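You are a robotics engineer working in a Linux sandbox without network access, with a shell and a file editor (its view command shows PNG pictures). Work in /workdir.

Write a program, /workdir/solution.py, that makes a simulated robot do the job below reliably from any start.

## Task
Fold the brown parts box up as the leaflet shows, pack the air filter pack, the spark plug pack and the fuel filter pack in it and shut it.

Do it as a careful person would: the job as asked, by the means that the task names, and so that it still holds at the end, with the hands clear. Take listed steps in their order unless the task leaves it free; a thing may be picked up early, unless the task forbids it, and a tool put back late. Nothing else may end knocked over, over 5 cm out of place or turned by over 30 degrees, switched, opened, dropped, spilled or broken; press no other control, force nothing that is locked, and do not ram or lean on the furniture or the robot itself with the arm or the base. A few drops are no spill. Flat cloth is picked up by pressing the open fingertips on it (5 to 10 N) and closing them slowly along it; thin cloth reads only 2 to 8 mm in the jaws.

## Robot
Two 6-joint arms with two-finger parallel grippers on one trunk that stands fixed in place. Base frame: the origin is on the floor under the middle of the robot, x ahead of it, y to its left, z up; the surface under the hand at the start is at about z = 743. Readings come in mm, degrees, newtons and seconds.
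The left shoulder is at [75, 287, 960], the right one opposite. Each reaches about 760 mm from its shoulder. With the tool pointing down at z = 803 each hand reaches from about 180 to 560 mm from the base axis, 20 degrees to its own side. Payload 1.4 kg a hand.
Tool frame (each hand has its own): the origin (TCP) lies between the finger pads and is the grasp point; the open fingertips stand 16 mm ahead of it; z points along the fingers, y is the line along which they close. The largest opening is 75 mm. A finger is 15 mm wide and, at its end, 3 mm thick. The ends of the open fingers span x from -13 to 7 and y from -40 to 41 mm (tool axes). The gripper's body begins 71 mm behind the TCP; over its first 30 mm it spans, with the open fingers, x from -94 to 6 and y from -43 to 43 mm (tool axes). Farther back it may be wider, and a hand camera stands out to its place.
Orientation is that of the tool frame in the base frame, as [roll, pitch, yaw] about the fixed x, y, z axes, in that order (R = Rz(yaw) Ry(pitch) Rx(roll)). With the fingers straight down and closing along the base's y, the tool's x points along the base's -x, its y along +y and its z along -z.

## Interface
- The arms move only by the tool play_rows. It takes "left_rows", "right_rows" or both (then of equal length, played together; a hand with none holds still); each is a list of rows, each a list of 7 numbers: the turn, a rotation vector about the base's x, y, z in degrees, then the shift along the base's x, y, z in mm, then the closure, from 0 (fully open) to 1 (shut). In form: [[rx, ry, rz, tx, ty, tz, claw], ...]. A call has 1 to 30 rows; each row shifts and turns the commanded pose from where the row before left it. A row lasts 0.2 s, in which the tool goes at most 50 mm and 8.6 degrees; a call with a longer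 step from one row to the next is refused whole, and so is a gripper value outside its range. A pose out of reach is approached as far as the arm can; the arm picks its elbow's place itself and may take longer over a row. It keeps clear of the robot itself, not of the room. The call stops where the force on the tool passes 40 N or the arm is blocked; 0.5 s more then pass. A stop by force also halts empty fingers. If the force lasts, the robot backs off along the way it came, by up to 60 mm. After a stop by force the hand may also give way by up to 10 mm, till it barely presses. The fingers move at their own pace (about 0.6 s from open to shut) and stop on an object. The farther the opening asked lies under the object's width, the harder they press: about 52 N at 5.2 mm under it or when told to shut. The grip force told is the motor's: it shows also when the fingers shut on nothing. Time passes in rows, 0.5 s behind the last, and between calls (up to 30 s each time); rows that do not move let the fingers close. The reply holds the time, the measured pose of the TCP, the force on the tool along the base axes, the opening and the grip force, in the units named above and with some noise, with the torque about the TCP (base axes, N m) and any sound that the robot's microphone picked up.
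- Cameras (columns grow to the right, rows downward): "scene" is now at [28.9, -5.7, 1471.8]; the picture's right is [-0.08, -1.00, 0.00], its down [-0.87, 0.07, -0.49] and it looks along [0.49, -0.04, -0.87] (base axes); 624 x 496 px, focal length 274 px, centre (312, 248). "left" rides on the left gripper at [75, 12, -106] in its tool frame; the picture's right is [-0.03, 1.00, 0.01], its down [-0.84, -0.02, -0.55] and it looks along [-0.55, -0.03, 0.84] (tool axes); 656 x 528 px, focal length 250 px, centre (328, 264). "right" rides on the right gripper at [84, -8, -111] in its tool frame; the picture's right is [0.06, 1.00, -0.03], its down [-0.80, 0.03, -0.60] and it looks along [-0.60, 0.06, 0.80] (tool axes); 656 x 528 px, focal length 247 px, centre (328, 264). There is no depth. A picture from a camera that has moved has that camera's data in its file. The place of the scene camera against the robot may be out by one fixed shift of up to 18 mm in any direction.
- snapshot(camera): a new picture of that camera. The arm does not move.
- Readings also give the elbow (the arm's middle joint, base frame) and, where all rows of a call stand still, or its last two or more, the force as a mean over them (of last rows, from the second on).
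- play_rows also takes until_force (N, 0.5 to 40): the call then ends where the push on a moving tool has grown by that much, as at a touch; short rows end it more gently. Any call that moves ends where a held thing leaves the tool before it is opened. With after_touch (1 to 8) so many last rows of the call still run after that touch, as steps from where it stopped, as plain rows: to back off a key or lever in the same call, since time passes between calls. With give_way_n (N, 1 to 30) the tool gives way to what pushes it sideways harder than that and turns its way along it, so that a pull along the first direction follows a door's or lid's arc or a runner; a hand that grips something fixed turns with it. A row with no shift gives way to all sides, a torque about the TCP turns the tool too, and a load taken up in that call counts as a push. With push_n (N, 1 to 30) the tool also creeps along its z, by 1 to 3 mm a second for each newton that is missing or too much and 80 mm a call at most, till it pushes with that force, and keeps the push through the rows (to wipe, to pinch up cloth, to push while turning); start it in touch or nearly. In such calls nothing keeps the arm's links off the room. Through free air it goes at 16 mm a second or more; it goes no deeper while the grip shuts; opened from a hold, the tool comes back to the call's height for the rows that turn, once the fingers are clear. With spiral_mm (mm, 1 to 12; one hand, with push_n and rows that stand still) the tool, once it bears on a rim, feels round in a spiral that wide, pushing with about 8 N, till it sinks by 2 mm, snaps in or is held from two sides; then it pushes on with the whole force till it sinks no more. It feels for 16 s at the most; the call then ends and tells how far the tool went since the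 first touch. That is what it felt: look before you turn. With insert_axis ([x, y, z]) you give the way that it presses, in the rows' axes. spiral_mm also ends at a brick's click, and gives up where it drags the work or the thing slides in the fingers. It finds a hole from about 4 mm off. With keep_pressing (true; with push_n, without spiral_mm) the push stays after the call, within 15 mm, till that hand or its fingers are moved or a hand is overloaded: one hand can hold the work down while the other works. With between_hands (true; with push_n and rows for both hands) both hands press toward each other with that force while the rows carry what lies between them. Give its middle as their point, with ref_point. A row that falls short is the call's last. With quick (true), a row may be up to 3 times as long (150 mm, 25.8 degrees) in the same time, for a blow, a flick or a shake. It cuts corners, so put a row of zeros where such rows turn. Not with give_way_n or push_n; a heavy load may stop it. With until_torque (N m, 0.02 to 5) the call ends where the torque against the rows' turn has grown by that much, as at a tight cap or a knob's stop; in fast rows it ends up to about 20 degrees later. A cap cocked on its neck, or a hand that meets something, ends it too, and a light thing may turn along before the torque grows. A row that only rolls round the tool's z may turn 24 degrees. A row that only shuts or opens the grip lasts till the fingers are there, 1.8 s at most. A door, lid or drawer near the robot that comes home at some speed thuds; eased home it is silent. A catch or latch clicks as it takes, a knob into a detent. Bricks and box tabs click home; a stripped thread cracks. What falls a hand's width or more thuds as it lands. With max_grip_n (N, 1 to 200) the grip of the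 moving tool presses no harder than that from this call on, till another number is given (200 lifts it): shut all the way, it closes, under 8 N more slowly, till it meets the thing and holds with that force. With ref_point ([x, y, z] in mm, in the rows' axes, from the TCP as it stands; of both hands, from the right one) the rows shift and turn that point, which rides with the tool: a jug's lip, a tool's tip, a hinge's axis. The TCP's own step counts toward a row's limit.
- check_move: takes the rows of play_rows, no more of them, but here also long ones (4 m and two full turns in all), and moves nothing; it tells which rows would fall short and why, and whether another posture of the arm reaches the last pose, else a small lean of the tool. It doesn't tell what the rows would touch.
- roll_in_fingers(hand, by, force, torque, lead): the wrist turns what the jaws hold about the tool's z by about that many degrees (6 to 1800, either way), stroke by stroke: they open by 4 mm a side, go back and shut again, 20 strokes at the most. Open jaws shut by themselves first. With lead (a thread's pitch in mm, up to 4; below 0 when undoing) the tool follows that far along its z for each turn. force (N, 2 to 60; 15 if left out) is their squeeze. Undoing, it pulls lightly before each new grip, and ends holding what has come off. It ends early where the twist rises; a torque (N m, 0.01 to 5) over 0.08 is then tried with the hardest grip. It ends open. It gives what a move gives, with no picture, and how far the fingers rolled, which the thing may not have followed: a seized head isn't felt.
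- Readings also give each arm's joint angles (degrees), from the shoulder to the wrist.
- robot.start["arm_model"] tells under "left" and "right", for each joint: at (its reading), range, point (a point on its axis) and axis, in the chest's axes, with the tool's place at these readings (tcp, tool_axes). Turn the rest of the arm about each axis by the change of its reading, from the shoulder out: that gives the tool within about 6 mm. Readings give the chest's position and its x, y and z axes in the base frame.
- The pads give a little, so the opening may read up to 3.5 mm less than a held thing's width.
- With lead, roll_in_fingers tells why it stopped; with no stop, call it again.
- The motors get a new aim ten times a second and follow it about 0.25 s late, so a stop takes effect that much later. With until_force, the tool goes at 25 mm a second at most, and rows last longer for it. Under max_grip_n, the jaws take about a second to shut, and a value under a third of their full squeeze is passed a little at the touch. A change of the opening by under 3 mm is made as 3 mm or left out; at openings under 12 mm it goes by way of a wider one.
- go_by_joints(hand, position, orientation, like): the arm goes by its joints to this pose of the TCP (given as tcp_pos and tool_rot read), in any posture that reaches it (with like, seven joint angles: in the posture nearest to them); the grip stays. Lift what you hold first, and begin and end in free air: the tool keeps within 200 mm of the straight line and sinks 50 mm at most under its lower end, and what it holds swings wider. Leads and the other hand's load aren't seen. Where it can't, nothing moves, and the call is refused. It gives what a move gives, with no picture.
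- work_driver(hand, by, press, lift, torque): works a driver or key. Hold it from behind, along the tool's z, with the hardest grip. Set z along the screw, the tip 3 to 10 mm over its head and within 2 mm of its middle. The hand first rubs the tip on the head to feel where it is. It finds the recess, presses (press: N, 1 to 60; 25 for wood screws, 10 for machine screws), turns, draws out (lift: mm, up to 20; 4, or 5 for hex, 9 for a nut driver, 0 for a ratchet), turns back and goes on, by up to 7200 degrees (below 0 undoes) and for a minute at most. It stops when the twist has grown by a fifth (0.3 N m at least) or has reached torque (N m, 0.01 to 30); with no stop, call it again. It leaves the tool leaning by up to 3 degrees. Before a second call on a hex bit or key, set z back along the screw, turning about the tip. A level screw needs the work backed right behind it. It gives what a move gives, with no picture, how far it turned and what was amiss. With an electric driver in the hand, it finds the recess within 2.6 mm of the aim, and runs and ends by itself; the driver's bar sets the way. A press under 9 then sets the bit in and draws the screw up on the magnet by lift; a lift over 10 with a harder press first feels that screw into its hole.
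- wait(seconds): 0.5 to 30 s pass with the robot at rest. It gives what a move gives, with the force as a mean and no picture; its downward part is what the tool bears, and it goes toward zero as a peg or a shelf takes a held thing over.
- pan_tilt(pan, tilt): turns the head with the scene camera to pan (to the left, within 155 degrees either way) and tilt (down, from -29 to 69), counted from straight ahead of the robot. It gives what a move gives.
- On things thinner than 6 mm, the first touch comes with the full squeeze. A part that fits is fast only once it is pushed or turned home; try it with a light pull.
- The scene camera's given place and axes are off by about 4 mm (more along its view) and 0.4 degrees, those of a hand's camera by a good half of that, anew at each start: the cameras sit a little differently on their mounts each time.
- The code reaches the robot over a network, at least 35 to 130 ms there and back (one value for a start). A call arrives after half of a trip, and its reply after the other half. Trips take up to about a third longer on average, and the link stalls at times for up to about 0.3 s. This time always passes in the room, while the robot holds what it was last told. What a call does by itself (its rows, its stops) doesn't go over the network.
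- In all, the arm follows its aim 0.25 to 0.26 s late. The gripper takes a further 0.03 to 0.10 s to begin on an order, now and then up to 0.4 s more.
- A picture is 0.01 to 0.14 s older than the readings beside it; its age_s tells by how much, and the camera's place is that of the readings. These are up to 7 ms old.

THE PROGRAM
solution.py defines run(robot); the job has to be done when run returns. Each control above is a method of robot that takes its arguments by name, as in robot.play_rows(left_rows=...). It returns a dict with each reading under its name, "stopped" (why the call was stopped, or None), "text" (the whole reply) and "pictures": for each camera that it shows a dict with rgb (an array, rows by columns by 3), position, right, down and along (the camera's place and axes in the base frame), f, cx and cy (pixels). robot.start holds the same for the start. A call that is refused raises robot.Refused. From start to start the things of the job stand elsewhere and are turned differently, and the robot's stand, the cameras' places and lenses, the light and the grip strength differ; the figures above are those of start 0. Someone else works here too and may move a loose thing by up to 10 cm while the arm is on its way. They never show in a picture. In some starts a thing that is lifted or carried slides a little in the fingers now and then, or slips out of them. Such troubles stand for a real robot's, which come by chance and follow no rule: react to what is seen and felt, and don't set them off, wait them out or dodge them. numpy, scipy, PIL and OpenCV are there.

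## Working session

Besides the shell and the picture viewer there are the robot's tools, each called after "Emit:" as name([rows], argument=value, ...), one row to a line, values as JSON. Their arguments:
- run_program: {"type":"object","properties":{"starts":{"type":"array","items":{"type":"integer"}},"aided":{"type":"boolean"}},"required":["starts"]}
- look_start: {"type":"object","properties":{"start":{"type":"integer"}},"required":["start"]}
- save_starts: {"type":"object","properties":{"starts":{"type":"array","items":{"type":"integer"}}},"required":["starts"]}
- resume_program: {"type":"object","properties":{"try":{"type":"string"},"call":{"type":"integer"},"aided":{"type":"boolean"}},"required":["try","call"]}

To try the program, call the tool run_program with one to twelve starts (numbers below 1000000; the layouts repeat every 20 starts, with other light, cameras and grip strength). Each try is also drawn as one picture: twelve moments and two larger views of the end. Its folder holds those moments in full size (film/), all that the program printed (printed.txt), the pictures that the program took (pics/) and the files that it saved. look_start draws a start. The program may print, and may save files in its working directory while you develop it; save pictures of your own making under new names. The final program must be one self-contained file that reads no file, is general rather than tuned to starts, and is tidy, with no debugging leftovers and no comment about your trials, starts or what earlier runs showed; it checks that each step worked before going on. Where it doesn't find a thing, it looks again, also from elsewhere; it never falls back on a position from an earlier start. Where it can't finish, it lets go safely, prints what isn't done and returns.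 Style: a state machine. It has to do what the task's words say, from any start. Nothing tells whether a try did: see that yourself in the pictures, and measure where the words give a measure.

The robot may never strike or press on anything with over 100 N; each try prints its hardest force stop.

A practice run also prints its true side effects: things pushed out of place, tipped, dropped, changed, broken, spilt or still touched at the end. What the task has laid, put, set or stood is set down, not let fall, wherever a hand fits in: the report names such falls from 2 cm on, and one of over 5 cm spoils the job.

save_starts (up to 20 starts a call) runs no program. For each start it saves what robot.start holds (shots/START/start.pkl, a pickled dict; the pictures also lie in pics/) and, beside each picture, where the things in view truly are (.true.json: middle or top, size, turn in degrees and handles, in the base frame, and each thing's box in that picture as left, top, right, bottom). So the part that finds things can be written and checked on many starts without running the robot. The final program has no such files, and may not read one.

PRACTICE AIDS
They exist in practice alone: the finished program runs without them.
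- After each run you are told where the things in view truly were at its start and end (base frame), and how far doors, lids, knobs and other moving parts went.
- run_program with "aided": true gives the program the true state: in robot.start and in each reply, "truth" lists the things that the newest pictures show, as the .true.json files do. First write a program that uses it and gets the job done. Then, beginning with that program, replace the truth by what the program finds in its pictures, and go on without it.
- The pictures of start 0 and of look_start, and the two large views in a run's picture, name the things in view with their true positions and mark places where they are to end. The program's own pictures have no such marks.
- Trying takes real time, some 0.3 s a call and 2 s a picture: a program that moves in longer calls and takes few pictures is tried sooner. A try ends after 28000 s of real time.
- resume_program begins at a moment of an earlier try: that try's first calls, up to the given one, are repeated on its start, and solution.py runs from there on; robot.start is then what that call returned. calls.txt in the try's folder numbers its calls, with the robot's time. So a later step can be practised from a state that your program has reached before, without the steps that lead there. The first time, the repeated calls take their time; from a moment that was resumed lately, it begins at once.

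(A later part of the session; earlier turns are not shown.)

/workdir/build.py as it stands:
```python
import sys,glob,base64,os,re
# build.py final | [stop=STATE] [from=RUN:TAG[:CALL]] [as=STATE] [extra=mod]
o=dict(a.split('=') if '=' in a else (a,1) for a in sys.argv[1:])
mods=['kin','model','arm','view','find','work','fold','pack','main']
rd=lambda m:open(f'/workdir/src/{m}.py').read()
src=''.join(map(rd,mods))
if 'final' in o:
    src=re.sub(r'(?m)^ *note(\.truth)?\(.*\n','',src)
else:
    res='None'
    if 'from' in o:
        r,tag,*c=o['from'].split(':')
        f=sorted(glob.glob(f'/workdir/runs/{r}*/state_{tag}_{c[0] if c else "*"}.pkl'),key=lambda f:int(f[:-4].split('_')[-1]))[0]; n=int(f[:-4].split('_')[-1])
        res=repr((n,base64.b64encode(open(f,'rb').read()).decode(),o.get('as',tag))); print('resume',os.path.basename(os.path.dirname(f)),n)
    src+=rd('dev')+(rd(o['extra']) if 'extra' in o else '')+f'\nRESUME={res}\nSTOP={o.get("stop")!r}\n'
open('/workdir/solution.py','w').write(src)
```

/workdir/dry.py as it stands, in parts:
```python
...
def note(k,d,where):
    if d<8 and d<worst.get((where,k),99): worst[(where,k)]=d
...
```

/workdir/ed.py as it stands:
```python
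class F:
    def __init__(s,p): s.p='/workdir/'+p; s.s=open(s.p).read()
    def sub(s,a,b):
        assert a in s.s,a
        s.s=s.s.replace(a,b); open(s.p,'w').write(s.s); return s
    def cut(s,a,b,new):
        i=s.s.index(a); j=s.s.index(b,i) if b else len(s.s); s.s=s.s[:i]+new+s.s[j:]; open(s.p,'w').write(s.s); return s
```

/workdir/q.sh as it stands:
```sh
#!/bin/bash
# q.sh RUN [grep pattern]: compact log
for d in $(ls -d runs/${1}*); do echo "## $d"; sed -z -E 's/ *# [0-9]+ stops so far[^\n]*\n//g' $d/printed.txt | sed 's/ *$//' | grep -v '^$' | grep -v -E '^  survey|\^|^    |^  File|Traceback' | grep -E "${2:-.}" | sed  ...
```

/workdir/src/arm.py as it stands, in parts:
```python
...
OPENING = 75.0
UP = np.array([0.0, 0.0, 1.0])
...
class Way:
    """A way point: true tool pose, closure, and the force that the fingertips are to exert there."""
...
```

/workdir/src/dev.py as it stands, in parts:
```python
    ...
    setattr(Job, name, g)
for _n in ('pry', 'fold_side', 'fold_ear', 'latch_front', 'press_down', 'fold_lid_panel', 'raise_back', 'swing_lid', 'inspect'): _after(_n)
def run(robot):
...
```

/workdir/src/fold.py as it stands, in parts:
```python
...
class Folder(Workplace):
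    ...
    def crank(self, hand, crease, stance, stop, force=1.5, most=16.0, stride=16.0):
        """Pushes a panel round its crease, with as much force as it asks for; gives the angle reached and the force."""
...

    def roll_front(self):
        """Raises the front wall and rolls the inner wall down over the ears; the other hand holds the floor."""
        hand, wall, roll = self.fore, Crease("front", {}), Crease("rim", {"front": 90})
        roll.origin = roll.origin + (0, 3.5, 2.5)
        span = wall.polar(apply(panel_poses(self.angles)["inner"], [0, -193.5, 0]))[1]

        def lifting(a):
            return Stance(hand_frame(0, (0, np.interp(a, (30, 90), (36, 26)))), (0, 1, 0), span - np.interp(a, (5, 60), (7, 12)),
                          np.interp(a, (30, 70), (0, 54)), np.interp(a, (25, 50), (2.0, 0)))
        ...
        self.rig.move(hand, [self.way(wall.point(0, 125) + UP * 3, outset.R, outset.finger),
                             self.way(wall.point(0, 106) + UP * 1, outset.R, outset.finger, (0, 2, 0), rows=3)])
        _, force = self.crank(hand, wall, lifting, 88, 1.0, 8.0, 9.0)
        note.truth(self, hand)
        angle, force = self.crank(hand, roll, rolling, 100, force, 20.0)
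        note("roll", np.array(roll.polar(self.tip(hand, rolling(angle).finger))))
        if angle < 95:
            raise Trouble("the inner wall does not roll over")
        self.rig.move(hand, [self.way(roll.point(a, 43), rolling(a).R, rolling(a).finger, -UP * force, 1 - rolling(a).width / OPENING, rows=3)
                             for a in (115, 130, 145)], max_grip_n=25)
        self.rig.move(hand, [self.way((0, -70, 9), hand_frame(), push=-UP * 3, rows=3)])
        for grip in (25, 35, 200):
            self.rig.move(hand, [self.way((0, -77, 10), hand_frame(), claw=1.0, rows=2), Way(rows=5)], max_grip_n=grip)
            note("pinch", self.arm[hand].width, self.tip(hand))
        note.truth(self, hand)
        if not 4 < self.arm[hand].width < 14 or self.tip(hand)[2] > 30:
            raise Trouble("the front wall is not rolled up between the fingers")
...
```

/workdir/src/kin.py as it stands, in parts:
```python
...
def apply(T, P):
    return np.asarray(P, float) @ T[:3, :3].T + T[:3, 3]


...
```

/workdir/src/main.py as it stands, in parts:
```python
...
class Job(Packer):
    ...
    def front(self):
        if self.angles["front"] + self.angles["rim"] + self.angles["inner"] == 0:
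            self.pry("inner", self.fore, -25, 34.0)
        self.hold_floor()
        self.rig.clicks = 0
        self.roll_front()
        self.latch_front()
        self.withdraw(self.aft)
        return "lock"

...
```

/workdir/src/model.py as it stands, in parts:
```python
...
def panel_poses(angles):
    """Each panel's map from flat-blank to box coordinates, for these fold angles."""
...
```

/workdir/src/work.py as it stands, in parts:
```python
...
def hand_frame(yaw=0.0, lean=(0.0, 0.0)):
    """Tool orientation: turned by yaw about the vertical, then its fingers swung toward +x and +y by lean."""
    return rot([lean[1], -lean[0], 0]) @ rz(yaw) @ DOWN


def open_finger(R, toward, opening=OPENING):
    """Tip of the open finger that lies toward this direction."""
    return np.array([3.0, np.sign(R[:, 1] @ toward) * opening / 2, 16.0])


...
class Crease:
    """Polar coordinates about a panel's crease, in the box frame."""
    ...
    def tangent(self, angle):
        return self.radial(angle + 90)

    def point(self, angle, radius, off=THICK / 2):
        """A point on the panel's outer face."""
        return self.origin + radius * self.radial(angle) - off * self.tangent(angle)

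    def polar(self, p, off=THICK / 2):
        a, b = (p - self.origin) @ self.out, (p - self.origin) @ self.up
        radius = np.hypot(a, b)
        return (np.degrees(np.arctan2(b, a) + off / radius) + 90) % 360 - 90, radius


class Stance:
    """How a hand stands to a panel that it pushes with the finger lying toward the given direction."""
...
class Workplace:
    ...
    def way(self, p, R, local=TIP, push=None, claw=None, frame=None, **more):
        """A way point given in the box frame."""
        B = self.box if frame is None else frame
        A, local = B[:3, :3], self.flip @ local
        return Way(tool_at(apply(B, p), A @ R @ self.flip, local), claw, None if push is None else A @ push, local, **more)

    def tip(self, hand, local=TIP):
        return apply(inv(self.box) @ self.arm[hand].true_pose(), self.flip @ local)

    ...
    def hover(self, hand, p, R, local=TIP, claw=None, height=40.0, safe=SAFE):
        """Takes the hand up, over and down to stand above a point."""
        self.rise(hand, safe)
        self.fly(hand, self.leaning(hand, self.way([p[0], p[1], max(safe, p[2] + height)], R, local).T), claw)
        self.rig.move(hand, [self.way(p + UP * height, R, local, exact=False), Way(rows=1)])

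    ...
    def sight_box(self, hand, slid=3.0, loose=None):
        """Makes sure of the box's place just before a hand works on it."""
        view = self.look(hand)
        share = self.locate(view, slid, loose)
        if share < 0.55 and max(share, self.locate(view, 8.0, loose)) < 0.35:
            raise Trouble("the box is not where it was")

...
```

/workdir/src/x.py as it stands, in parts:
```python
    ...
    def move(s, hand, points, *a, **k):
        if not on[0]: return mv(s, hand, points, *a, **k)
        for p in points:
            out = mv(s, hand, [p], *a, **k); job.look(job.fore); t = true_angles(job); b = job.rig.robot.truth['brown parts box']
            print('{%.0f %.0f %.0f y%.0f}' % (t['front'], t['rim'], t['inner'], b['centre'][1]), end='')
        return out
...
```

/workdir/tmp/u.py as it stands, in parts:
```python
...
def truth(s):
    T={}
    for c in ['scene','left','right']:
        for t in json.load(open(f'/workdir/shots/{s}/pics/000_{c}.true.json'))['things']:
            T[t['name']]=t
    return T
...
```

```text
truly, at the end (base frame, mm): brown parts box middle [419.0, 86.0, 741.0], turned -179.0 degrees; air filter pack middle [399.0, -372.0, 751.0], turned 180.0 degrees; brown parts box inside top [419.0, 84.0, 742.0], turned -179.0 degrees; spark plug pack middle [405.0, 387.0, 751.0], turned -1.0 degrees; fuel filter pack middle [385.0, -449.0, 751.0], turned 0.0 degrees; brown parts box right front ear middle [297.0, 191.0, 754.0], turned to 0.0 degrees (shut 90.0, open 0.0); brown parts box inner wall middle [416.0, 253.0, 741.0], turned to 0.0 degrees (shut 90.0, open 0.0); brown parts box wall top middle [416.0, 224.0, 741.0], turned to -0.0 degrees (shut 90.0, open 0.0); brown parts box lid flap middle [424.0,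 -224.0, 741.0], turned to 0.0 degrees (shut 90.0, open 0.0); brown parts box front wall middle [417.0, 194.0, 741.0], turned to 0.0 degrees (shut 90.0, open 0.0); brown parts box right lid wing middle [310.0, -131.0, 741.0], turned to 0.1 degrees (shut 90.0, open 0.0); brown parts box right side middle [299.0, 84.0, 754.0], turned to 29.0 degrees (shut 90.0, open 0.0); brown parts box lid middle [423.0, -125.0, 741.0], turned to -0.0 degrees (shut 90.0, open 0.0); brown parts box left front ear middle [540.0, 196.0, 745.0], turned to 0.0 degrees (shut 90.0, open 0.0); brown parts box right back ear middle [301.0, -24.0, 754.0], turned to 0.0 degrees (shut 90.0, open 0.0)
truly, parts that move: brown parts box front wall turns from 90 (shut) to 0 (open) degrees: -0 at the start, -0 to 0.1 on the way, 0 at the end; brown parts box wall top turns from 90 (shut) to 0 (open) degrees: -0 at the start, -0.1 to -0 on the way, -0 at the end; brown parts box right back ear turns from 90 (shut) to 0 (open) degrees: 0 at the start, 0 to 0 on the way, 0 at the end; brown parts box right front ear turns from 90 (shut) to 0 (open) degrees: -0 at the start, -0 to -0 on the way, 0 at the end; brown parts box inner wall turns from 90 (shut) to 0 (open) degrees: -0 at the start, -0 to 0.1 on the way, 0 at the end; brown parts box right lid wing turns from 90 (shut) to 0 (open) degrees: 0 at the start, 0 to 0.1 on the way, 0.1 at the end; brown parts box right side turns from 90 (shut) to 0 (open) degrees: 0 at the start, 0 to 63.5 on the way, 29 at the end; brown parts box left front ear turns from 90 (shut) to 0 (open) degrees: -0 at the start, -0 to -0 on the way, 0 at the end

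start 36: the program ran to its end; ended at 1144 s after 818 calls; force stops 2, the hardest at 46 N; side effects: none; picture: runs/068_start36/film.png
truly, at the start (base frame, mm): brown parts box middle [396.0, -38.0, 733.0], turned -24.0 degrees; air filter pack middle [478.0, -304.0, 742.0], turned -108.0 degrees; brown parts box inside top [396.0, -36.0, 735.0], turned -24.0 degrees; spark plug pack middle [293.0, 371.0, 744.0], turned -75.0 degrees; fuel filter pack middle [579.0, -272.0, 743.0], turned -45.0 degrees; brown parts box inner wall middle [328.0, -191.0, 733.0], turned to -0.0 degrees (shut 90.0, open 0.0); brown parts box wall top middle [340.0, -164.0, 733.0], turned to -0.0 degrees (shut 90.0, open 0.0); brown parts box right front ear middle [465.0, -186.0, 733.0], turned to -0.0 degrees (shut 90.0, open 0.0); brown parts box front wall middle [352.0, -137.0, 733.0], turned to -0.0 degrees (shut 90.0, open 0.0); brown parts box left side middle [283.0, 12.0, 733.0], turned to 0.0 degrees (shut 90.0, open 0.0); brown parts box left back ear middle [326.0, 110.0, 733.0], turned to 0.0 degrees (shut 90.0, open 0.0); brown parts box right side middle [509.0, -87.0, 733.0], turned to 0.0 degrees (shut 90.0, open 0.0); brown parts box left front ear middle [240.0, -87.0, 733.0], turned to -0.0 degrees (shut 90.0, open 0.0); brown parts box back wall middle [439.0, 61.0, 733.0], turned to -0.0 degrees (shut 90.0, open 0.0); brown parts box left lid wing middle [379.0, 204.0, 733.0], turned to 0.0 degrees (shut 90.0, open 0.0); brown parts box lid middle [481.0, 156.0, 733.0], turned to 0.0 degrees (shut 90.0, open 0.0)
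truly, at the end (base frame, mm): brown parts box middle [384.0, -93.0, 733.0], turned -7.0 degrees; air filter pack middle [383.0, -87.0, 745.0], turned -97.0 degrees; brown parts box inside top [385.0, -91.0, 735.0], turned -7.0 degrees; spark plug pack middle [327.0, -88.0, 747.0], turned 83.0 degrees; brown parts box wall top middle [375.0, -171.0, 786.0], turned to 89.6 degrees (shut 90.0, open 0.0); brown parts box left front ear middle [308.0, -162.0, 760.0], turned to 89.6 degrees (shut 90.0, open 0.0); brown parts box front wall middle [374.0, -174.0, 760.0], turned to 89.5 degrees (shut 90.0, open 0.0); brown parts box inner wall middle [375.0, -167.0, 760.0], turned to 89.6 degrees (shut 90.0, open 0.0); brown parts box lid flap middle [376.0, -163.0, 759.0], turned to 85.7 degrees (shut 90.0, open 0.0); brown parts box left side middle [288.0, -81.0, 760.0], turned to 89.8 degrees (shut 90.0, open 0.0); brown parts box left lid wing middle [297.0, -78.0, 764.0], turned to 101.1 degrees (shut 90.0, open 0.0); brown parts box lid middle [385.0, -86.0, 784.0], turned to 94.1 degrees (shut 90.0, open 0.0); brown parts box right lid wing middle [472.0, -100.0, 764.0], turned to 101.7 degrees (shut 90.0, open 0.0); brown parts box right side middle [480.0, -105.0, 760.0], turned to 89.6 degrees (shut 90.0, open 0.0)
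truly, parts that move: brown parts box inner wall turns from 90 (shut) to 0 (open) degrees: -0 at the start, -0.4 to 109.1 on the way, 89.6 at the end; brown parts box wall top turns from 90 (shut) to 0 (open) degrees: -0 at the start, -0.1 to 97 on the way, 89.6 at the end; brown parts box right front ear turns from 90 (shut) to 0 (open) degrees: -0 at the start, -24.8 to 160.7 on the way, 89.6 at the end; brown parts box front wall turns from 90 (shut) to 0 (open) degrees: -0 at the start, -1 to 90.8 on the way, 89.5 at the end; brown parts box left side turns from 90 (shut) to 0 (open) degrees: 0 at the start, 0 to 153.3 on the way, 89.8 at the end; brown parts box left back ear turns from 90 (shut) to 0 (open) degrees: 0 at the start, -51.9 to 164.8 on the way, 89.5 at the end; brown parts box right side turns from 90 (shut) to 0 (open) degrees: 0 at the start, 0 to 145.4 on the way, 89.6 at the end; brown parts box left front ear turns from 90 (shut) to 0 (open) degrees: -0 at the start, -51.9 to 158.6 on the way, 89.6 at the end

start 38: the program ran to its end; ended at 1145 s after 780 calls; force stops 2, the hardest at 56 N; side effects: none; picture: runs/068_start38/film.png
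truly, at the start (base frame, mm): brown parts box middle [504.0, 94.0, 750.0], turned 141.0 degrees; air filter pack middle [493.0, -242.0, 760.0], turned -1.0 degrees; brown parts box inside top [503.0, 92.0, 751.0], turned 141.0 degrees; spark plug pack middle [369.0, 368.0, 760.0], turned 145.0 degrees; fuel filter pack middle [285.0, -296.0, 760.0], turned 102.0 degrees; brown parts box right side middle [408.0, 171.0, 750.0], turned to 0.0 degrees (shut 90.0, open 0.0); brown parts box right back ear middle [341.0, 88.0, 750.0], turned to 0.0 degrees (shut 90.0, open 0.0); brown parts box right lid wing middle [281.0, -2.0, 750.0], turned to 0.0 degrees (shut 90.0, open 0.0); brown parts box right front ear middle [476.0, 255.0, 750.0], turned to -0.0 degrees (shut 90.0, open 0.0); brown parts box lid flap middle [308.0, -146.0, 750.0], turned to 0.0 degrees (shut 90.0, open 0.0); brown parts box lid middle [370.0, -70.0, 750.0], turned to 0.0 degrees (shut 90.0, open 0.0); brown parts box back wall middle [435.0, 10.0, 750.0], turned to -0.0 degrees (shut 90.0, open 0.0); brown parts box front wall middle [572.0, 178.0, 750.0], turned to -0.0 degrees (shut 90.0, open 0.0); brown parts box left lid wing middle [456.0, -144.0, 750.0], turned to 0.0 degrees (shut 90.0, open 0.0); brown parts box wall top middle [591.0, 201.0, 750.0], turned to -0.0 degrees (shut 90.0, open 0.0); brown parts box inner wall middle [610.0, 224.0, 750.0], turned to -0.0 degrees (shut 90.0, open 0.0)
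truly, at the end (base frame, mm): brown parts box middle [401.0, 68.0, 750.0], turned 176.0 degrees; air filter pack middle [389.0, -377.0, 760.0], turned -1.0 degrees; brown parts box inside top [401.0, 66.0, 752.0], turned 176.0 degrees; spark plug pack middle [369.0, 368.0, 760.0], turned 145.0 degrees; fuel filter pack middle [285.0, -348.0, 760.0], turned 0.0 degrees; brown parts box lid flap middle [380.0, -241.0, 750.0], turned to 0.0 degrees (shut 90.0, open 0.0); brown parts box inner wall middle [409.0, 180.0, 800.0], turned to 64.3 degrees (shut 90.0, open 0.0); brown parts box wall top middle [410.0, 197.0, 778.0], turned to 41.6 degrees (shut 90.0, open 0.0); brown parts box right front ear middle [339.0, 152.0, 778.0], turned to 86.8 degrees (shut 90.0, open 0.0); brown parts box right lid wing middle [274.0, -139.0, 750.0], turned to 0.1 degrees (shut 90.0, open 0.0); brown parts box front wall middle [409.0, 173.0, 763.0], turned to 28.2 degrees (shut 90.0, open 0.0); brown parts box lid middle [387.0, -143.0, 750.0], turned to -0.0 degrees (shut 90.0, open 0.0); brown parts box right side middle [304.0, 74.0, 777.0], turned to 87.5 degrees (shut 90.0, open 0.0); brown parts box left front ear middle [477.0, 142.0, 780.0], turned to 87.0 degrees (shut 90.0, open 0.0); brown parts box left lid wing middle [499.0, -154.0, 750.0], turned to 0.1 degrees (shut 90.0, open 0.0)
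truly, parts that move: brown parts box right side turns from 90 (shut) to 0 (open) degrees: 0 at the start, 0 to 159.5 on the way, 87.5 at the end; brown parts box right back ear turns from 90 (shut) to 0 (open) degrees: 0 at the start, -72.6 to 163 on the way, 86.3 at the end; brown parts box right lid wing turns from 90 (shut) to 0 (open) degrees: 0 at the start, 0 to 0.1 on the way, 0.1 at the end; brown parts box right front ear turns from 90 (shut) to 0 (open) degrees: -0 at the start, -72.6 to 163.6 on the way, 86.8 at the end; brown parts box lid flap turns from 90 (shut) to 0 (open) degrees: 0 at the start, 0 to 0.1 on the way, 0 at the end; brown parts box lid turns from 90 (shut) to 0 (open) degrees: 0 at the start, -0.2 to 0.9 on the way, -0 at the end; brown parts box back wall turns from 90 (shut) to 0 (open) degrees: -0 at the start, -1.2 to 2.5 on the way, -0 at the end; brown parts box front wall turns from 90 (shut) to 0 (open) degrees: -0 at the start, -1.7 to 90.7 on the way, 28.2 at the end

start 39: the program ran to its end; ended at 868 s after 609 calls; force stops 0; side effects: none; picture: runs/068_start39/film.png
truly, at the start (base frame, mm): brown parts box middle [452.0, -132.0, 732.0], turned -39.0 degrees; air filter pack middle [517.0, 266.0, 741.0], turned -61.0 degrees; brown parts box inside top [453.0, -131.0, 733.0], turned -39.0 degrees; spark plug pack middle [562.0, -315.0, 743.0], turned 72.0 degrees; fuel filter pack middle [436.0, -462.0, 743.0], turned -67.0 degrees; brown parts box left side middle [356.0, -54.0, 732.0], turned to 0.0 degrees (shut 90.0, open 0.0); brown parts box left back ear middle [424.0, 29.0, 732.0], turned to 0.0 degrees (shut 90.0, open 0.0); brown parts box left front ear middle [289.0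, -138.0, 732.0], turned to -0.0 degrees (shut 90.0, open 0.0); brown parts box left lid wing middle [499.0, 106.0, 732.0], turned to 0.0 degrees (shut 90.0, open 0.0); brown parts box back wall middle [520.0, -48.0, 732.0], turned to -0.0 degrees (shut 90.0, open 0.0); brown parts box front wall middle [384.0, -216.0, 732.0], turned to -0.0 degrees (shut 90.0, open 0.0); brown parts box wall top middle [365.0, -239.0, 732.0], turned to -0.0 degrees (shut 90.0, open 0.0); brown parts box inner wall middle [346.0, -262.0, 732.0], turned to -0.0 degrees (shut 90.0, open 0.0); brown parts box lid middle [585.0, 32.0, 732.0], turned to 0.0 degrees (shut 90.0, open 0.0); brown parts box right side middle [548.0, -209.0, 732.0], turned to 0.0 degrees (shut 90.0, open 0.0); brown parts box right back ear middle [615.0, -126.0, 732.0], turned to 0.0 degrees (shut 90.0, open 0.0)
truly, at the end (base frame, mm): brown parts box middle [408.0, -99.0, 732.0], turned -10.0 degrees; air filter pack middle [485.0, 350.0, 741.0], turned 0.0 degrees; brown parts box inside top [408.0, -98.0, 733.0], turned -10.0 degrees; spark plug pack middle [416.0, -369.0, 743.0], turned 1.0 degrees; fuel filter pack middle [436.0, -462.0, 743.0], turned -67.0 degrees; brown parts box wall top middle [389.0, -212.0, 777.0], turned to 33.6 degrees (shut 90.0, open 0.0); brown parts box inner wall middle [393.0, -188.0, 790.0], turned to 72.4 degrees (shut 90.0, open 0.0); brown parts box left front ear middle [327.0, -166.0, 760.0], turned to 87.8 degrees (shut 90.0, open 0.0); brown parts box front wall middle [392.0, -196.0, 753.0], turned to 52.2 degrees (shut 90.0, open 0.0); brown parts box right front ear middle [464.0, -190.0, 761.0], turned to 85.7 degrees (shut 90.0, open 0.0); brown parts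 box lid flap middle [459.0, 206.0, 732.0], turned to 0.1 degrees (shut 90.0, open 0.0); brown parts box left lid wing middle [332.0, 131.0, 732.0], turned to 0.1 degrees (shut 90.0, open 0.0); brown parts box left side middle [311.0, -83.0, 758.0], turned to 86.6 degrees (shut 90.0, open 0.0); brown parts box right side middle [506.0, -116.0, 758.0], turned to 83.2 degrees (shut 90.0, open 0.0); brown parts box lid middle [443.0, 109.0, 732.0], turned to -0.0 degrees (shut 90.0, open 0.0)
truly, parts that move: brown parts box left side turns from 90 (shut) to 0 (open) degrees: 0 at the start, 0 to 159.7 on the way, 86.6 at the end; brown parts box left back ear turns from 90 (shut) to 0 (open) degrees: 0 at the start, -73.6 to 165.9 on the way, 88.6 at the end; brown parts box left front ear turns from 90 (shut) to 0 (open) degrees: -0 at the start, -73.6 to 164.5 on the way, 87.8 at the end; brown parts box left lid wing turns from 90 (shut) to 0 (open) degrees: 0 at the start, 0 to 0.1 on the way, 0.1 at the end; brown parts box back wall turns from 90 (shut) to 0 (open) degrees: -0 at the start, -0.3 to 0.2 on the way, -0 at the end; brown parts box front wall turns from 90 (shut) to 0 (open) degrees: -0 at the start, -1.6 to 90.8 on the way, 52.2 at the end; brown parts box wall top turns from 90 (shut) to 0 (open) degrees: -0 at the start, -0.1 to 61.2 on the way, 33.6 at the end; brown parts box inner wall turns from 90 (shut) to 0 (open) degrees: -0 at the start, -0 to 125.3 on the way, 72.4 at the end

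start 24: the program ran to its end; ended at 908 s after 662 calls; force stops 0; side effects: none; picture: runs/068_start24/film.png
truly, at the start (base frame, mm): brown parts box middle [421.0, -79.0, 742.0], turned 13.0 degrees; air filter pack middle [380.0, -391.0, 752.0], turned -23.0 degrees; brown parts box inside top [420.0, -77.0, 743.0], turned 13.0 degrees; spark plug pack middle [639.0, -272.0, 753.0], turned -82.0 degrees; fuel filter pack middle [442.0, 336.0, 752.0], turned -56.0 degrees; brown parts box left front ear middle [324.0, -210.0, 742.0], turned to -0.0 degrees (shut 90.0, open 0.0); brown parts box left side middle [301.0, -105.0, 742.0], turned to 0.0 degrees (shut 90.0, open 0.0); brown parts box front wall middle [444.0, -184.0, 742.0], turned to -0.0 degrees (shut 90.0, open 0.0); brown parts box wall top middle [451.0, -213.0, 742.0], turned to -0.0 degrees (shut 90.0, open 0.0); brown parts box inner wall middle [457.0, -242.0, 742.0], turned to -0.0 degrees (shut 90.0, open 0.0); brown parts box left back ear middle [277.0, 0.0, 742.0], turned to 0.0 degrees (shut 90.0, open 0.0); brown parts box left lid wing middle [264.0, 106.0, 742.0], turned to 0.0 degrees (shut 90.0, open 0.0); brown parts box back wall middle [397.0, 27.0, 742.0], turned to -0.0 degrees (shut 90.0, open 0.0); brown parts box lid middle [375.0, 128.0, 742.0], turned to 0.0 degrees (shut 90.0, open 0.0); brown parts box lid flap middle [353.0, 224.0, 742.0], turned to 0.0 degrees (shut 90.0, open 0.0); brown parts box right front ear middle [564.0, -157.0, 742.0], turned to -0.0 degrees (shut 90.0, open 0.0)
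truly, at the end (base frame, mm): brown parts box middle [407.0, -84.0, 742.0], turned 2.0 degrees; air filter pack middle [407.0, -86.0, 755.0], turned -88.0 degrees; brown parts box inside top [407.0, -82.0, 743.0], turned 2.0 degrees; spark plug pack middle [349.0, -87.0, 756.0], turned -87.0 degrees; brown parts box wall top middle [411.0, -162.0, 795.0], turned to 89.4 degrees (shut 90.0, open 0.0); brown parts box front wall middle [411.0, -165.0, 769.0], turned to 89.5 degrees (shut 90.0, open 0.0); brown parts box inner wall middle [411.0, -158.0, 769.0], turned to 89.8 degrees (shut 90.0, open 0.0); brown parts box lid flap middle [410.0, -154.0, 767.0], turned to 85.4 degrees (shut 90.0, open 0.0); brown parts box left side middle [311.0, -88.0, 769.0], turned to 90.1 degrees (shut 90.0, open 0.0); brown parts box left lid wing middle [319.0, -83.0, 772.0], turned to 101.3 degrees (shut 90.0, open 0.0); brown parts box lid middle [407.0, -77.0, 792.0], turned to 94.4 degrees (shut 90.0, open 0.0)
truly, parts that move: brown parts box left front ear turns from 90 (shut) to 0 (open) degrees: -0 at the start, -71.3 to 164.1 on the way, 89.6 at the end; brown parts box left side turns from 90 (shut) to 0 (open) degrees: 0 at the start, 0 to 159 on the way, 90.1 at the end; brown parts box front wall turns from 90 (shut) to 0 (open) degrees: -0 at the start, -0.1 to 90.7 on the way, 89.5 at the end; brown parts box wall top turns from 90 (shut) to 0 (open) degrees: -0 at the start, -0.1 to 97 on the way, 89.4 at the end; brown parts box inner wall turns from 90 (shut) to 0 (open) degrees: -0 at the start, -0 to 108.8 on the way, 89.8 at the end; brown parts box left back ear turns from 90 (shut) to 0 (open) degrees: 0 at the start, -71.3 to 166.1 on the way, 89.5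 at the end; brown parts box left lid wing turns from 90 (shut) to 0 (open) degrees: 0 at the start, 0 to 172 on the way, 101.3 at the end; brown parts box back wall turns from 90 (shut) to 0 (open) degrees: -0 at the start, -0.8 to 90.5 on the way, 87.8 at the end
```

```bash
cd /workdir; W=130 ./q.sh 068 '!!|force on the tool' | cut -c1-130
```

```text
## runs/068_start24
## runs/068_start30
!! Trouble clear 33 the air is not between the fingers move_pack pick
!! Trouble lock 465 the box is not where it was sight_box
!! Trouble front 499 the front wall is not rolled up between the fingers roll_front
!! Trouble front 539 the front wall is not rolled up between the fingers roll_front
!! Trouble front 578 the front wall is not rolled up between the fingers roll_front
## runs/068_start31
 # 390 stopped in row 8 (left hand): the force on the tool passed its limit at 52 N (the readings are from after the stop); 
!! Trouble lock 412 the front wall is not between the fingers clamp
!! Trouble front 451 the front wall is not rolled up between the fingers roll_front
!! Trouble front 491 the front wall is not rolled up between the fingers roll_front
!! Trouble front 530 the front wall is not rolled up between the fingers roll_front
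## runs/068_start32
!! Trouble clear 57 the spark has slipped out of the fingers move_pack check_hold
!! Trouble lock 491 the front wall is not between the fingers clamp
!! Trouble front 536 the front wall is not rolled up between the fingers roll_front
!! Trouble front 581 the front wall is not rolled up between the fingers roll_front
!! Trouble front 627 the front wall is not rolled up between the fingers roll_front
## runs/068_start33
## runs/068_start34
 # 392 stopped in row 6 (left hand): the force on the tool passed its limit at 44 N (the readings are from after the stop); 
## runs/068_start35
 # 187 stopped in row 3 (left hand): the force on the tool passed its limit at 41 N (the readings are from after the stop); 
!! Trouble sides 212 the finger has missed the panel side+ g fold_side overfold
!! Trouble sides 225 the box is not where it was g pry sight_box
!! Trouble sides 235 the box is not where it was g pry sight_box
## runs/068_start36
 # 202 stopped in row 6 (right hand): the force on the tool passed its limit at 40 N (the readings are from after the stop); 
!! Trouble ears 305 the ear bear- has stuck at 47 degrees g fold_ear
 # 485 stopped in row 6 (left hand): the force on the tool passed its limit at 46 N (the readings are from after the stop); 
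## runs/068_start38
!! Trouble sides 220 the finger has missed the panel side+ g fold_side overfold
!! Trouble sides 313 the finger has missed the panel side- g fold_side overfold
!! Trouble front 550 the front wall is not rolled up between the fingers roll_front
 # 603 stopped in row 7 (right hand): the force on the tool passed its limit at 53 N (the readings are from after the stop); 
!! Trouble lock 616 the panel front stands at only 40 degrees confirm
 11/1/2 -13/0/3 7/2/1 -7/1/3 22/3/1 # 635 stopped in row 2 (right hand): the force on the tool passed its limit at 56 N (the readi
!! Trouble front 643 the front wall is not rolled up between the fingers roll_front
!! Trouble front 771 the front wall is not rolled up between the fingers roll_front
## runs/068_start39
!! Trouble lock 483 the box is not where it was sight_box
!! Trouble front 518 the front wall is not rolled up between the fingers roll_front
!! Trouble front 560 the front wall is not rolled up between the fingers roll_front
!! Trouble front 600 the front wall is not rolled up between the fingers roll_front
```

```bash
cd /workdir && for s in 30 31 32 33 34 36 38 39 24; do echo "#$s"; W=330 ./q.sh 068_start$s | awk '/== front/{c++} c==1' | sed -n '1,/T latch_front/p' | grep -v -E "hold|locate|==" | awk 'NR>1' | sed -E 's/T n[0-9]+ [-0-9 ]+ d \[[^]]*\]/T/; s/(bear|fear|side)[+-]=[0-9]+ ?//g' | tr '\n' ';' | cut -c1-760; echo; done
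```

```text
#30
T inner=44 rim=11 front=64; 4/1/6 19/1/10 30/0/9 40/1/10 50/1/9 59/2/9 69/2/8 80/3/4 94/3/1 103/3/-2; roll [103.5 40.1]; # 443 stopped in row 9 (right hand): the held thing left the tool; ; pinch 18.0 [1.7 -72.2 21.2]; pinch 8.5 [1 -75.2 19.6]; pinch 8.2 [1.4 -75.6 19.7];T inner=122 rim=57 front=90 ; latch 0 8.2 [0.9 -76.3 18 ] 0; latch -6 8.8 [0.9 -76.3 18.3] 0; latch -12 11.2 [0.6 -76.6 17.9] 0; latch -12 11.7 [0.6 -76.7 17.9] 0; latch -17 15.5 [0.2 -77.6 17.2] 0;T latch_front n457 391 -91 732 0 0 d [4 2 1] inner=73 rim=34 front=52 ;

#31
T inner=24 rim=11 front=76; 10/0/7 21/0/7 29/0/6 35/1/6 43/2/6 49/3/3 60/4/2 73/4/-1 88/4/-5 96/4/-8 100/5/-8; roll [99.7 34 ]; pinch 8.7 [-1.2 -74.9 12.2]; pinch 8.6 [-1.1 -75.2 12.2]; pinch 8.6 [-1.1 -75.2 12.2];T inner=114 rim=66 front=90 ; latch 0 8.6 [-1.6 -76.6 10.5] 0; latch -6 9.3 [-1.6 -76.3 10.2] 0; latch -12 11.8 [-2.4 -76.6 9.8] 0; latch -12 12.7 [-2.4 -77.1 9.7] 0; latch -17 16.9 [-2.7 -78.3 8.9] 0; # 390 stopped in row 8 (left hand): the force on the tool passed its limit at 52 N (the readings are from after the stop); ;T latch_front n392 388 -94 742 -3 0 d [5 -1 -0] inner=67 rim=40 front=52 ;

#32
T inner=22 rim=11 front=74; 4/1/3 18/1/7 28/1/6 34/1/6 41/2/6 50/3/4 61/4/2 73/4/-1 89/4/-4 95/4/-9 99/4/-9; roll [98.7 32.8]; pinch 8.6 [-2.3 -76.2 11 ]; pinch 8.6 [-2.3 -76.8 10.9]; pinch 8.6 [-2.3 -76.8 10.9];T inner=112 rim=68 front=90 ; latch 0 8.6 [-2.6 -77.5 9.4] 0; latch -6 9.2 [-2.8 -77.3 9.2] 0; latch -12 11.9 [-3.3 -77.7 9.1] 0; latch -12 12.3 [-3.3 -78.1 9.1] 0; latch -17 16.9 [-3.3 -79.6 8.4] 0;T latch_front n470 398 -78 751 2 0 d [2 7 0] inner=66 rim=41 front=52 ;

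#33
T front=74 rim=12 inner=23; 1/1/5 16/1/7 24/1/7 32/2/7 38/2/7 45/3/5 55/4/4 67/5/0 83/5/-3 101/4/-8; roll [100.6 32.2]; pinch 22.4 [1.9 -71.7 14 ]; pinch 8.9 [1.1 -75.7 14.3]; pinch 8.4 [1.1 -75.8 14.1];T front=90 rim=70 inner=110 ; latch 0 8.4 [1.1 -76.8 13 ] 0; latch -6 8.9 [1.7 -77.6 13.3] 0; latch -12 11.1 [1.4 -77.7 13 ] 0; # 390 heard: click, click; latch -12 13.0 [1.4 -78.6 12.8] 2;T latch_front n393 398 -86 750 -1 0 d [7 10 -1] rim=78 inner=101;

#34
T rim=13 inner=22 front=74; 1/1/4 15/1/8 24/1/7 31/2/7 37/3/6 45/4/5 56/4/3 66/5/-0 82/5/-3 100/5/-7; roll [100.6 33 ]; pinch 23.0 [-0.6 -70.6 13.7]; pinch 9.0 [-1 -75.2 14.1]; pinch 8.4 [-1.2 -75.7 13.8];T rim=71 inner=109 front=90 ; latch 0 8.4 [-1.2 -76.6 12.8] 0; latch -6 9.0 [-1.3 -77.1 12.5] 0; latch -12 11.8 [-1.5 -77.5 12.3] 0; # 391 heard: click, click; latch -12 12.6 [-1.5 -78 12.2] 2; # 392 stopped in row 6 (left hand): the force on the tool passed its limit at 44 N (the readings are from after the stop); ;T latch_front n394 392 -87 742 -1 0 d [6 8 0] rim=79 inner=100;

#36
T inner=23 rim=11 front=76 ; 9/1/5 22/1/6 31/1/4 36/1/4 44/2/3 51/3/1 63/4/-1 78/4/-4 95/4/-6 100/3/-9; roll [99.7 32.8]; pinch 18.5 [-1.6 -71.1 11.4]; pinch 8.8 [-1.5 -75.2 11.8]; pinch 8.5 [-1.5 -75.3 11.8];T inner=109 rim=71 front=90 ; latch 0 8.5 [-1.3 -77 9.7] 0; latch -6 9.2 [-1.2 -77.1 9.8] 0; # 484 heard: click, click; latch -12 12.2 [-1.9 -77.9 9.4] 2; # 485 stopped in row 6 (left hand): the force on the tool passed its limit at 46 N (the readings are from after the stop); ;T latch_front n487 387 -77 733 -5 0 d [0 0 1] inner=100 rim=79;

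#38
T front=41 rim=10 inner=26; -4/1/3 5/2/4 11/2/4 19/3/3 26/4/-1 36/5/-1 49/5/-7 70/5/-11 92/4/-21 127/3/-6; roll [131.3 32.9]; pinch 14.7 [-6.6 -97.3 29.1]; pinch 2.4 [-5.5 -81.1 34.3]; pinch 2.4 [-5.4 -81 34.4];T front=90 rim=-1 inner=-1 ;!! Trouble front 550 the front wall is not rolled up between the fingers roll_front;T clear n559 401 68 750 177 0 d [11 -2 -1] front=48 rim=6 inner=13 ; blank [416 66 749.5 176 ] 0.9567357; judge scene {'front': 30, 'rim': 0, 'inner': 50};

#39
T front=64 rim=14 inner=39; 4/1/5 21/1/8 34/0/8 43/0/9 53/1/9 63/1/10 72/2/9 84/2/6 97/2/2 102/2/1; roll [101.6 42.9]; # 461 stopped in row 9 (right hand): the held thing left the tool; ; pinch 18.9 [-1.6 -71.8 22.9]; pinch 8.8 [-2.6 -75.2 21.1]; pinch 8.0 [-2.1 -76.4 20.9];T front=91 rim=57 inner=122 ; latch 0 8.0 [-3 -77.2 18.2] 0; latch -6 8.8 [-3.4 -76.4 17.7] 0; latch -12 11.2 [-3.9 -76.6 17.7] 0; latch -12 12.2 [-3.7 -77.2 17.7] 0; latch -17 15.0 [-3.9 -77.9 16.9] 0;T latch_front n475 408 -100 732 -9 0 d [-13 5 5] front=52 rim=34 inner=73 ;

#24
T front=76 rim=10 inner=25 ; 10/1/8 21/1/9 29/1/8 36/2/7 44/3/7 53/3/4 63/4/2 73/5/-1 89/5/-4 106/5/-8; roll [106.6 33.8]; pinch 20.4 [-0.5 -72.1 14.1]; pinch 19.0 [-0.7 -71.7 14.2]; pinch 8.5 [-1.1 -76.2 14.4];T front=90 rim=71 inner=109; latch 0 8.5 [-1.5 -77.3 12.1] 0; latch -6 8.8 [-1.3 -77.7 11.9] 0; # 352 heard: click, click; latch -12 11.2 [-1.9 -77.5 11.8] 2;T latch_front n355 404 -89 742 2 0 d [2 -7 0] rim=79 inner=100 ;
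```

```bash
cd /workdir && W=130 ./q.sh 068 'pry:inner' | grep -v '##' | sed -E 's/.*\]//' | tr '\n' ';'; cp -r src src_bak068; python3 - <<'E'
from ed import F
F('src/fold.py').cut('''    def roll_front(self):''','''        self.rig.move(hand, [self.way(roll.point(a, 43)''','''    def crease_rim(self):
        """Raises the front wall and folds its narrow top over a fingertip, with the inner wall held straight in the jaws."""
        hand, wall = self.fore, Crease("front", {})
        span = wall.polar(apply(panel_poses(self.angles)["inner"], [0, -193.5, 0]))[1]

        def lifting(a):
            return Stance(hand_frame(0, (0, np.interp(a, (58, 80), (36, 16)))), (0, -1, 0), np.interp(a, (5, 35, 50, 68), (span - 7, span - 14, 75, 47)),
                          np.interp(a, (58, 80), (45, 30)), np.interp(a, (25, 70), (1.5, 3)))

        def pinched(front, rim, **more):
            return self.way(wall.point(front, np.interp(rim, (50, 90), (46, 51)), 0), hand_frame(0, (0, 90 - front - rim)), **more)

        outset = lifting(0)
        self.hover(hand, wall.point(0, 125), outset.R, outset.finger, 1 - outset.width / OPENING)
        self.sight_box(hand, loose={"inner": 8})
        self.rig.move(hand, [self.way(wall.point(0, 125) + UP * 3, outset.R, outset.finger),
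                             self.way(wall.point(0, 104) + UP * 1, outset.R, outset.finger, (0, 1.5, 0), rows=3)])
        _, force = self.crank(hand, wall, lifting, 80, 1.0, 14.0, 9.0)
        note.truth(self, hand)
        self.rig.move(hand, [pinched(80, 0, claw=1.0, push=wall.tangent(80) * force, rows=4), pinched(70, 10, rows=4)], max_grip_n=200)
        note("pinch", self.arm[hand].width, np.array(wall.polar(self.tip(hand), 0)))
        for rim in (25, 40, 55, 70, 85, 96):
            self.rig.move(hand, [pinched(np.interp(rim, (10, 96), (70, 30)), rim, push=-UP * rim / 10, rows=3)])
            note("rim", rim, self.arm[hand].width, np.array(wall.polar(self.tip(hand), 0)), end="")
            note.truth(self, hand)
        self.rig.move(hand, [pinched(40, 55), Way(claw=0.6, rows=3), self.way(wall.point(40, 53) + (0, 15, 75), hand_frame())])
        self.angles.update(front=40.0, rim=47.0, inner=15.0)

    def roll_front(self):
        """Rolls the inner wall down over the ears with one finger while the other stands the front wall up."""
        hand, roll = self.fore, Crease("rim", {"front": 90})
        roll.origin = roll.origin + (0, 3.5, 2.5)

        def rolling(a):
            lean = np.interp(a, (90, 160), (28, 0))
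            return Stance(hand_frame(0, (0, lean)), (0, 1, 0), 43, (roll.point(a, 43)[1] + 83.5) / np.cos(np.radians(lean)))

        R = hand_frame(0, (0, 34))
        self.hover(hand, np.array([0, -150, 72.0]), R, open_finger(R, (0, 1, 0), 60), 0.2)
        for y, z, width, push in ((-150, 72, 60, (0, 0, 0)), (-115, 73, 60, (0, 1, 0)), (-90, 70, 60, (0, 3, -1)), (-68, 62, 54, (0, 4, -3)), (-44, 55, 47, (0, 5, -4))):
            self.rig.move(hand, [self.way((0, y, z), R, open_finger(R, (0, 1, 0), width), push, 1 - width / OPENING, step=8)])
            note("roll", y, self.tip(hand, open_finger(R, (0, 1, 0), width)), end="")
            note.truth(self, hand)
        force = 5
''')
F('src/main.py').sub('''        self.roll_front()
''','''        if self.angles["rim"] < 25:
            self.crease_rim()
        self.roll_front()
''')
F('src/dev.py').sub("'latch_front',","'crease_rim', 'latch_front',")
E
python3 build.py final && for a in "390 -85 0" "380 -125 -6" "408 -45 6" "408 -125 6" "380 -45 -6"; do echo $a; python3 dry.py $a | grep -E "^\[|front"; done; python3 build.py from=068_start30:front stop=pack
```

```text
 rim=1 inner=12; inner=22 rim=0; inner=11 rim=2; inner=10 rim=1; rim=2 inner=10; rim=2 inner=9; inner=12 rim=2; rim=3 inner=18; rim=3 inner=20;390 -85 0
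[]
crease_rim:1434<front:1823 left body right w2 7;
380 -125 -6
[]
crease_rim:1434<front:1823 left body right w2 6;
408 -45 6
[]
crease_rim:1434<front:1823 left body right w2 8;
408 -125 6
[]
crease_rim:1434<front:1823 right wrist left w2 6;
380 -45 -6
[]
crease_rim:1434<front:1823 left body right w2 1;
crease_rim:1435<front:1823 left body right w2 5;
latch_front:1469<front:1825 left body right w2 6;
latch_front:1470<front:1825 left body right w2 6;
resume 068_start30 409
```

```bash
cd /workdir && sed -i 's/(10, 96), (70, 30))/(10, 96), (70, 20))/' src/fold.py && python3 build.py final && for a in "390 -85 0" "380 -45 -6"; do echo $a; python3 dry.py $a | grep -E "^\[|front"; done; python3 build.py from=068_start30:front stop=pack
```

```text
390 -85 0
[]
380 -45 -6
[]
latch_front:1469<front:1825 left body right w2 6;
latch_front:1470<front:1825 left body right w2 6;
resume 068_start30 409
```

Emit:
resume_program(try="068_start30", call=409, aided=true)

```text
start 30: the program ran to its end; ended at 953 s after 275 calls; force stops 1, the hardest at 94 N; side effects: none; picture: runs/069_start30/film.png
truly, at the start (base frame, mm): brown parts box middle [455.0, -155.0, 732.0], turned -29.0 degrees; air filter pack middle [441.0, 268.0, 741.0], turned 13.0 degrees; brown parts box inside top [456.0, -153.0, 734.0], turned -29.0 degrees; spark plug pack middle [217.0, -262.0, 742.0], turned 57.0 degrees; fuel filter pack middle [426.0, -541.0, 742.0], turned -12.0 degrees; brown parts box inner wall middle [373.0, -301.0, 732.0], turned to -0.0 degrees (shut 90.0, open 0.0); brown parts box wall top middle [387.0, -275.0, 732.0], turned to -0.0 degrees (shut 90.0, open 0.0); brown parts box front wall middle [402.0, -249.0, 732.0], turned to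 -0.0 degrees (shut 90.0, open 0.0); brown parts box left side middle [347.0, -94.0, 732.0], turned to 0.0 degrees (shut 90.0, open 0.0); brown parts box left back ear middle [400.0, -1.0, 732.0], turned to 0.0 degrees (shut 90.0, open 0.0); brown parts box left front ear middle [295.0, -188.0, 732.0], turned to -0.0 degrees (shut 90.0, open 0.0); brown parts box right front ear middle [509.0, -309.0, 732.0], turned to -0.0 degrees (shut 90.0, open 0.0); brown parts box left lid wing middle [462.0, 88.0, 732.0], turned to 0.0 degrees (shut 90.0, open 0.0); brown parts box back wall middle [508.0, -60.0, 732.0], turned to -0.0 degrees (shut 90.0, open 0.0); brown parts box right side middle [562.0, -215.0, 732.0], turned to 0.0 degrees (shut 90.0, open 0.0); brown parts box lid middle [558.0, 30.0, 732.0], turned to 0.0 degrees (shut 90.0, open 0.0)
truly, at the end (base frame, mm): brown parts box middle [383.0, -82.0, 732.0], turned 0.0 degrees; air filter pack middle [375.0, 346.0, 741.0], turned 1.0 degrees; brown parts box inside top [383.0, -80.0, 734.0], turned 0.0 degrees; spark plug pack middle [401.0, -402.0, 742.0], turned 1.0 degrees; fuel filter pack middle [426.0, -541.0, 742.0], turned -12.0 degrees; brown parts box inner wall middle [381.0, -229.0, 758.0], turned to 73.9 degrees (shut 90.0, open 0.0); brown parts box wall top middle [381.0, -220.0, 733.0], turned to 3.0 degrees (shut 90.0, open 0.0); brown parts box left front ear middle [313.0, -162.0, 760.0], turned to 86.8 degrees (shut 90.0, open 0.0); brown parts box lid flap middle [385.0, 228.0, 732.0], turned to 0.0 degrees (shut 90.0, open 0.0); brown parts box front wall middle [382.0, -190.0, 732.0], turned to 0.3 degrees (shut 90.0, open 0.0); brown parts box left lid wing middle [272.0, 133.0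, 732.0], turned to 0.1 degrees (shut 90.0, open 0.0); brown parts box right front ear middle [458.0, -163.0, 766.0], turned to 86.3 degrees (shut 90.0, open 0.0); brown parts box left side middle [285.0, -81.0, 759.0], turned to 86.6 degrees (shut 90.0, open 0.0); brown parts box lid middle [384.0, 129.0, 732.0], turned to -0.0 degrees (shut 90.0, open 0.0)
truly, parts that move: brown parts box inner wall turns from 90 (shut) to 0 (open) degrees: -0 at the start, -0 to 127.6 on the way, 73.9 at the end; brown parts box wall top turns from 90 (shut) to 0 (open) degrees: -0 at the start, -0.6 to 14.7 on the way, 3 at the end; brown parts box front wall turns from 90 (shut) to 0 (open) degrees: -0 at the start, -0.5 to 14.2 on the way, 0.3 at the end; brown parts box left side turns from 90 (shut) to 0 (open) degrees: 0 at the start, 0 to 157.9 on the way, 86.6 at the end; brown parts box left back ear turns from 90 (shut) to 0 (open) degrees: 0 at the start, -67 to 167.2 on the way, 89.6 at the end; brown parts box left front ear turns from 90 (shut) to 0 (open) degrees: -0 at the start, -67 to 162.8 on the way, 86.8 at the end; brown parts box right front ear turns from 90 (shut) to 0 (open) degrees: -0 at the start, -25.9 to 160.5 on the way, 86.3 at the end; brown parts box left lid wing turns from 90 (shut) to 0 (open) degrees: 0 at the start, 0 to 0.1 on the way, 0.1 at the end
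```

```bash
cd /workdir && cat > f.sh <<'E'
W=${W:-260} ./q.sh $1 "${2:-.}" | sed -E 's/ ?T ([a-z_:+-]+ )?n[0-9]+ ([-0-9]+ [-0-9]+) [0-9]+ ([-0-9]+) [0-9]+ d \[[^]]*\]/ T \1\2 \3/' | grep -v -E "^T (air|spark|fuel)"
E
chmod +x f.sh; ./f.sh 069 | head -60
```

```text
## runs/069_start30
== front call 409 t 586.8
 hold left [-2.1 8.9 -8.5] [-2.2 3.1 24.8]
 locate right 0.76 172 [-0.6 -1.8 -0.5] {'inner': -2.0}
 11/1/-5 19/0/-4 26/0/-4 32/0/-3 36/0/1 40/0/2 43/1/3 47/1/2 51/1/1 56/2/1 59/2/-1 68/2/-2 88/2/-5
 T 391 -85 0 bear-=90 bear+=86 side-=87 side+=85 fear-=87 fear+=86 rim=2 inner=61
 pinch 0.0 [74 47.1]
 rim 25 0.0 [55.8 43.7] T 392 -85 0
 rim 40 0.0 [45.3 41.5] T 392 -85 0
 rim 55 0.0 [34.3 40 ] T 392 -85 0
 rim 70 0.0 [21.9 38.7] T 392 -85 0
 rim 85 0.0 [5.5 37.9] T 392 -85 0
 rim 96 0.0 [3.5 37.6] T 392 -85 0 fear+=96
 T crease_rim 392 -85 0 fear+=86
 roll -150 [1.1 -149.8 72.9] T 392 -85 0
 roll -115 [-0.1 -114.5 72.4] T 392 -85 0
 roll -90 [1.1 -88.5 70.7] T 392 -85 0 rim=7 inner=91
 roll -68 [0.5 -71.7 58.9] T 392 -85 0 front=3 rim=11 inner=121
 roll -44 [-1.2 -38.6 50.4] T 392 -85 0 front=0 rim=4 inner=74
 pinch 0.0 [-2.5 -75.9 6.9]
 pinch 0.0 [-2.5 -75.9 6.9]
 pinch 0.0 [-2.5 -75.9 6.9]
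 T 392 -85 0 fear+=92 inner=71
!! Trouble front 465 the front wall is not rolled up between the fingers roll_front
 # 468 stopped in row 4 (left hand): the force on the tool passed its limit at 94 N (the readings are from after the stop); 
 T clear 388 -87 -3 side+=68 fear+=86
 blank [395 -93 733.2 -4 ] 0.94145
 locate scene 0.53 393 [-3.4 0.7 -0.7] {}
 judge scene {'front': 0, 'rim': 0, 'inner': 90}
== front call 476 t 665.4
 hold left [-3.2 6.7 -6.2] [-1.6 1.6 25.3]
 locate right 0.83 210 [-0.5 -2.1 0.2] {'inner': -12.0}
 10/1/-1 16/1/-2 22/1/-4 28/1/-4 35/1/-4 42/0/-5 49/0/-6 56/0/-4 62/0/-5 65/0/-5 69/0/-6 84/1/-6
 T 389 -87 -3
 pinch 0.0 [73.6 45.5]
 rim 25 0.0 [56.2 42.1] T 389 -87 -3
 rim 40 0.0 [45 40.2] T 389 -87 -3
 rim 55 0.0 [33.1 39.6] T 389 -87 -3
 rim 70 0.0 [19.6 37.7] T 389 -87 -3
 rim 85 0.0 [5 38.2] T 389 -87 -3 fear+=89
 rim 96 0.0 [0 38.1] T 389 -87 -3 side+=70 fear+=99
 T crease_rim 389 -87 -4 fear+=86
 roll -150 [0.1 -148.4 71.1] T 389 -88 -4
 roll -115 [-1.1 -113.3 70.7] T 389 -88 -4
 roll -90 [0.4 -86.8 68.7] T 389 -88 -4 inner=92
 roll -68 [-0.1 -68.2 57.4] T 389 -88 -4 front=3 rim=9 inner=125
 roll -44 [-1.6 -36.9 49.8] T 389 -88 -4 front=-0 rim=3 inner=73
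 pinch 0.0 [-2.4 -74.2 6.5]
 pinch 0.0 [-2.4 -74.2 6.5]
 pinch 0.0 [-2.4 -74.2 6.5]
 T 389 -88 -4 fear+=90
!! Trouble front 530 the front wall is not rolled up between the fingers roll_front
 T clear 389 -88 -4 fear+=86
 blank [389 -93 733.2 -6 ] 0.9466469
 locate scene 0.56 392 [3.4 0.2 0.9] {}
 judge scene {'front': 0, 'rim': 0, 'inner': 90}
 seek air [389.4 342.4] [95.4 56.9 22 ] 1.5 8
 seek spark [400.4 -407.9] [84.7 25.9 23.9] 1.6 4
 seek fuel [423.1 -545.5] [65.9 31.9 24.5] 1.0 10
== clear call 543 t 749.9
```

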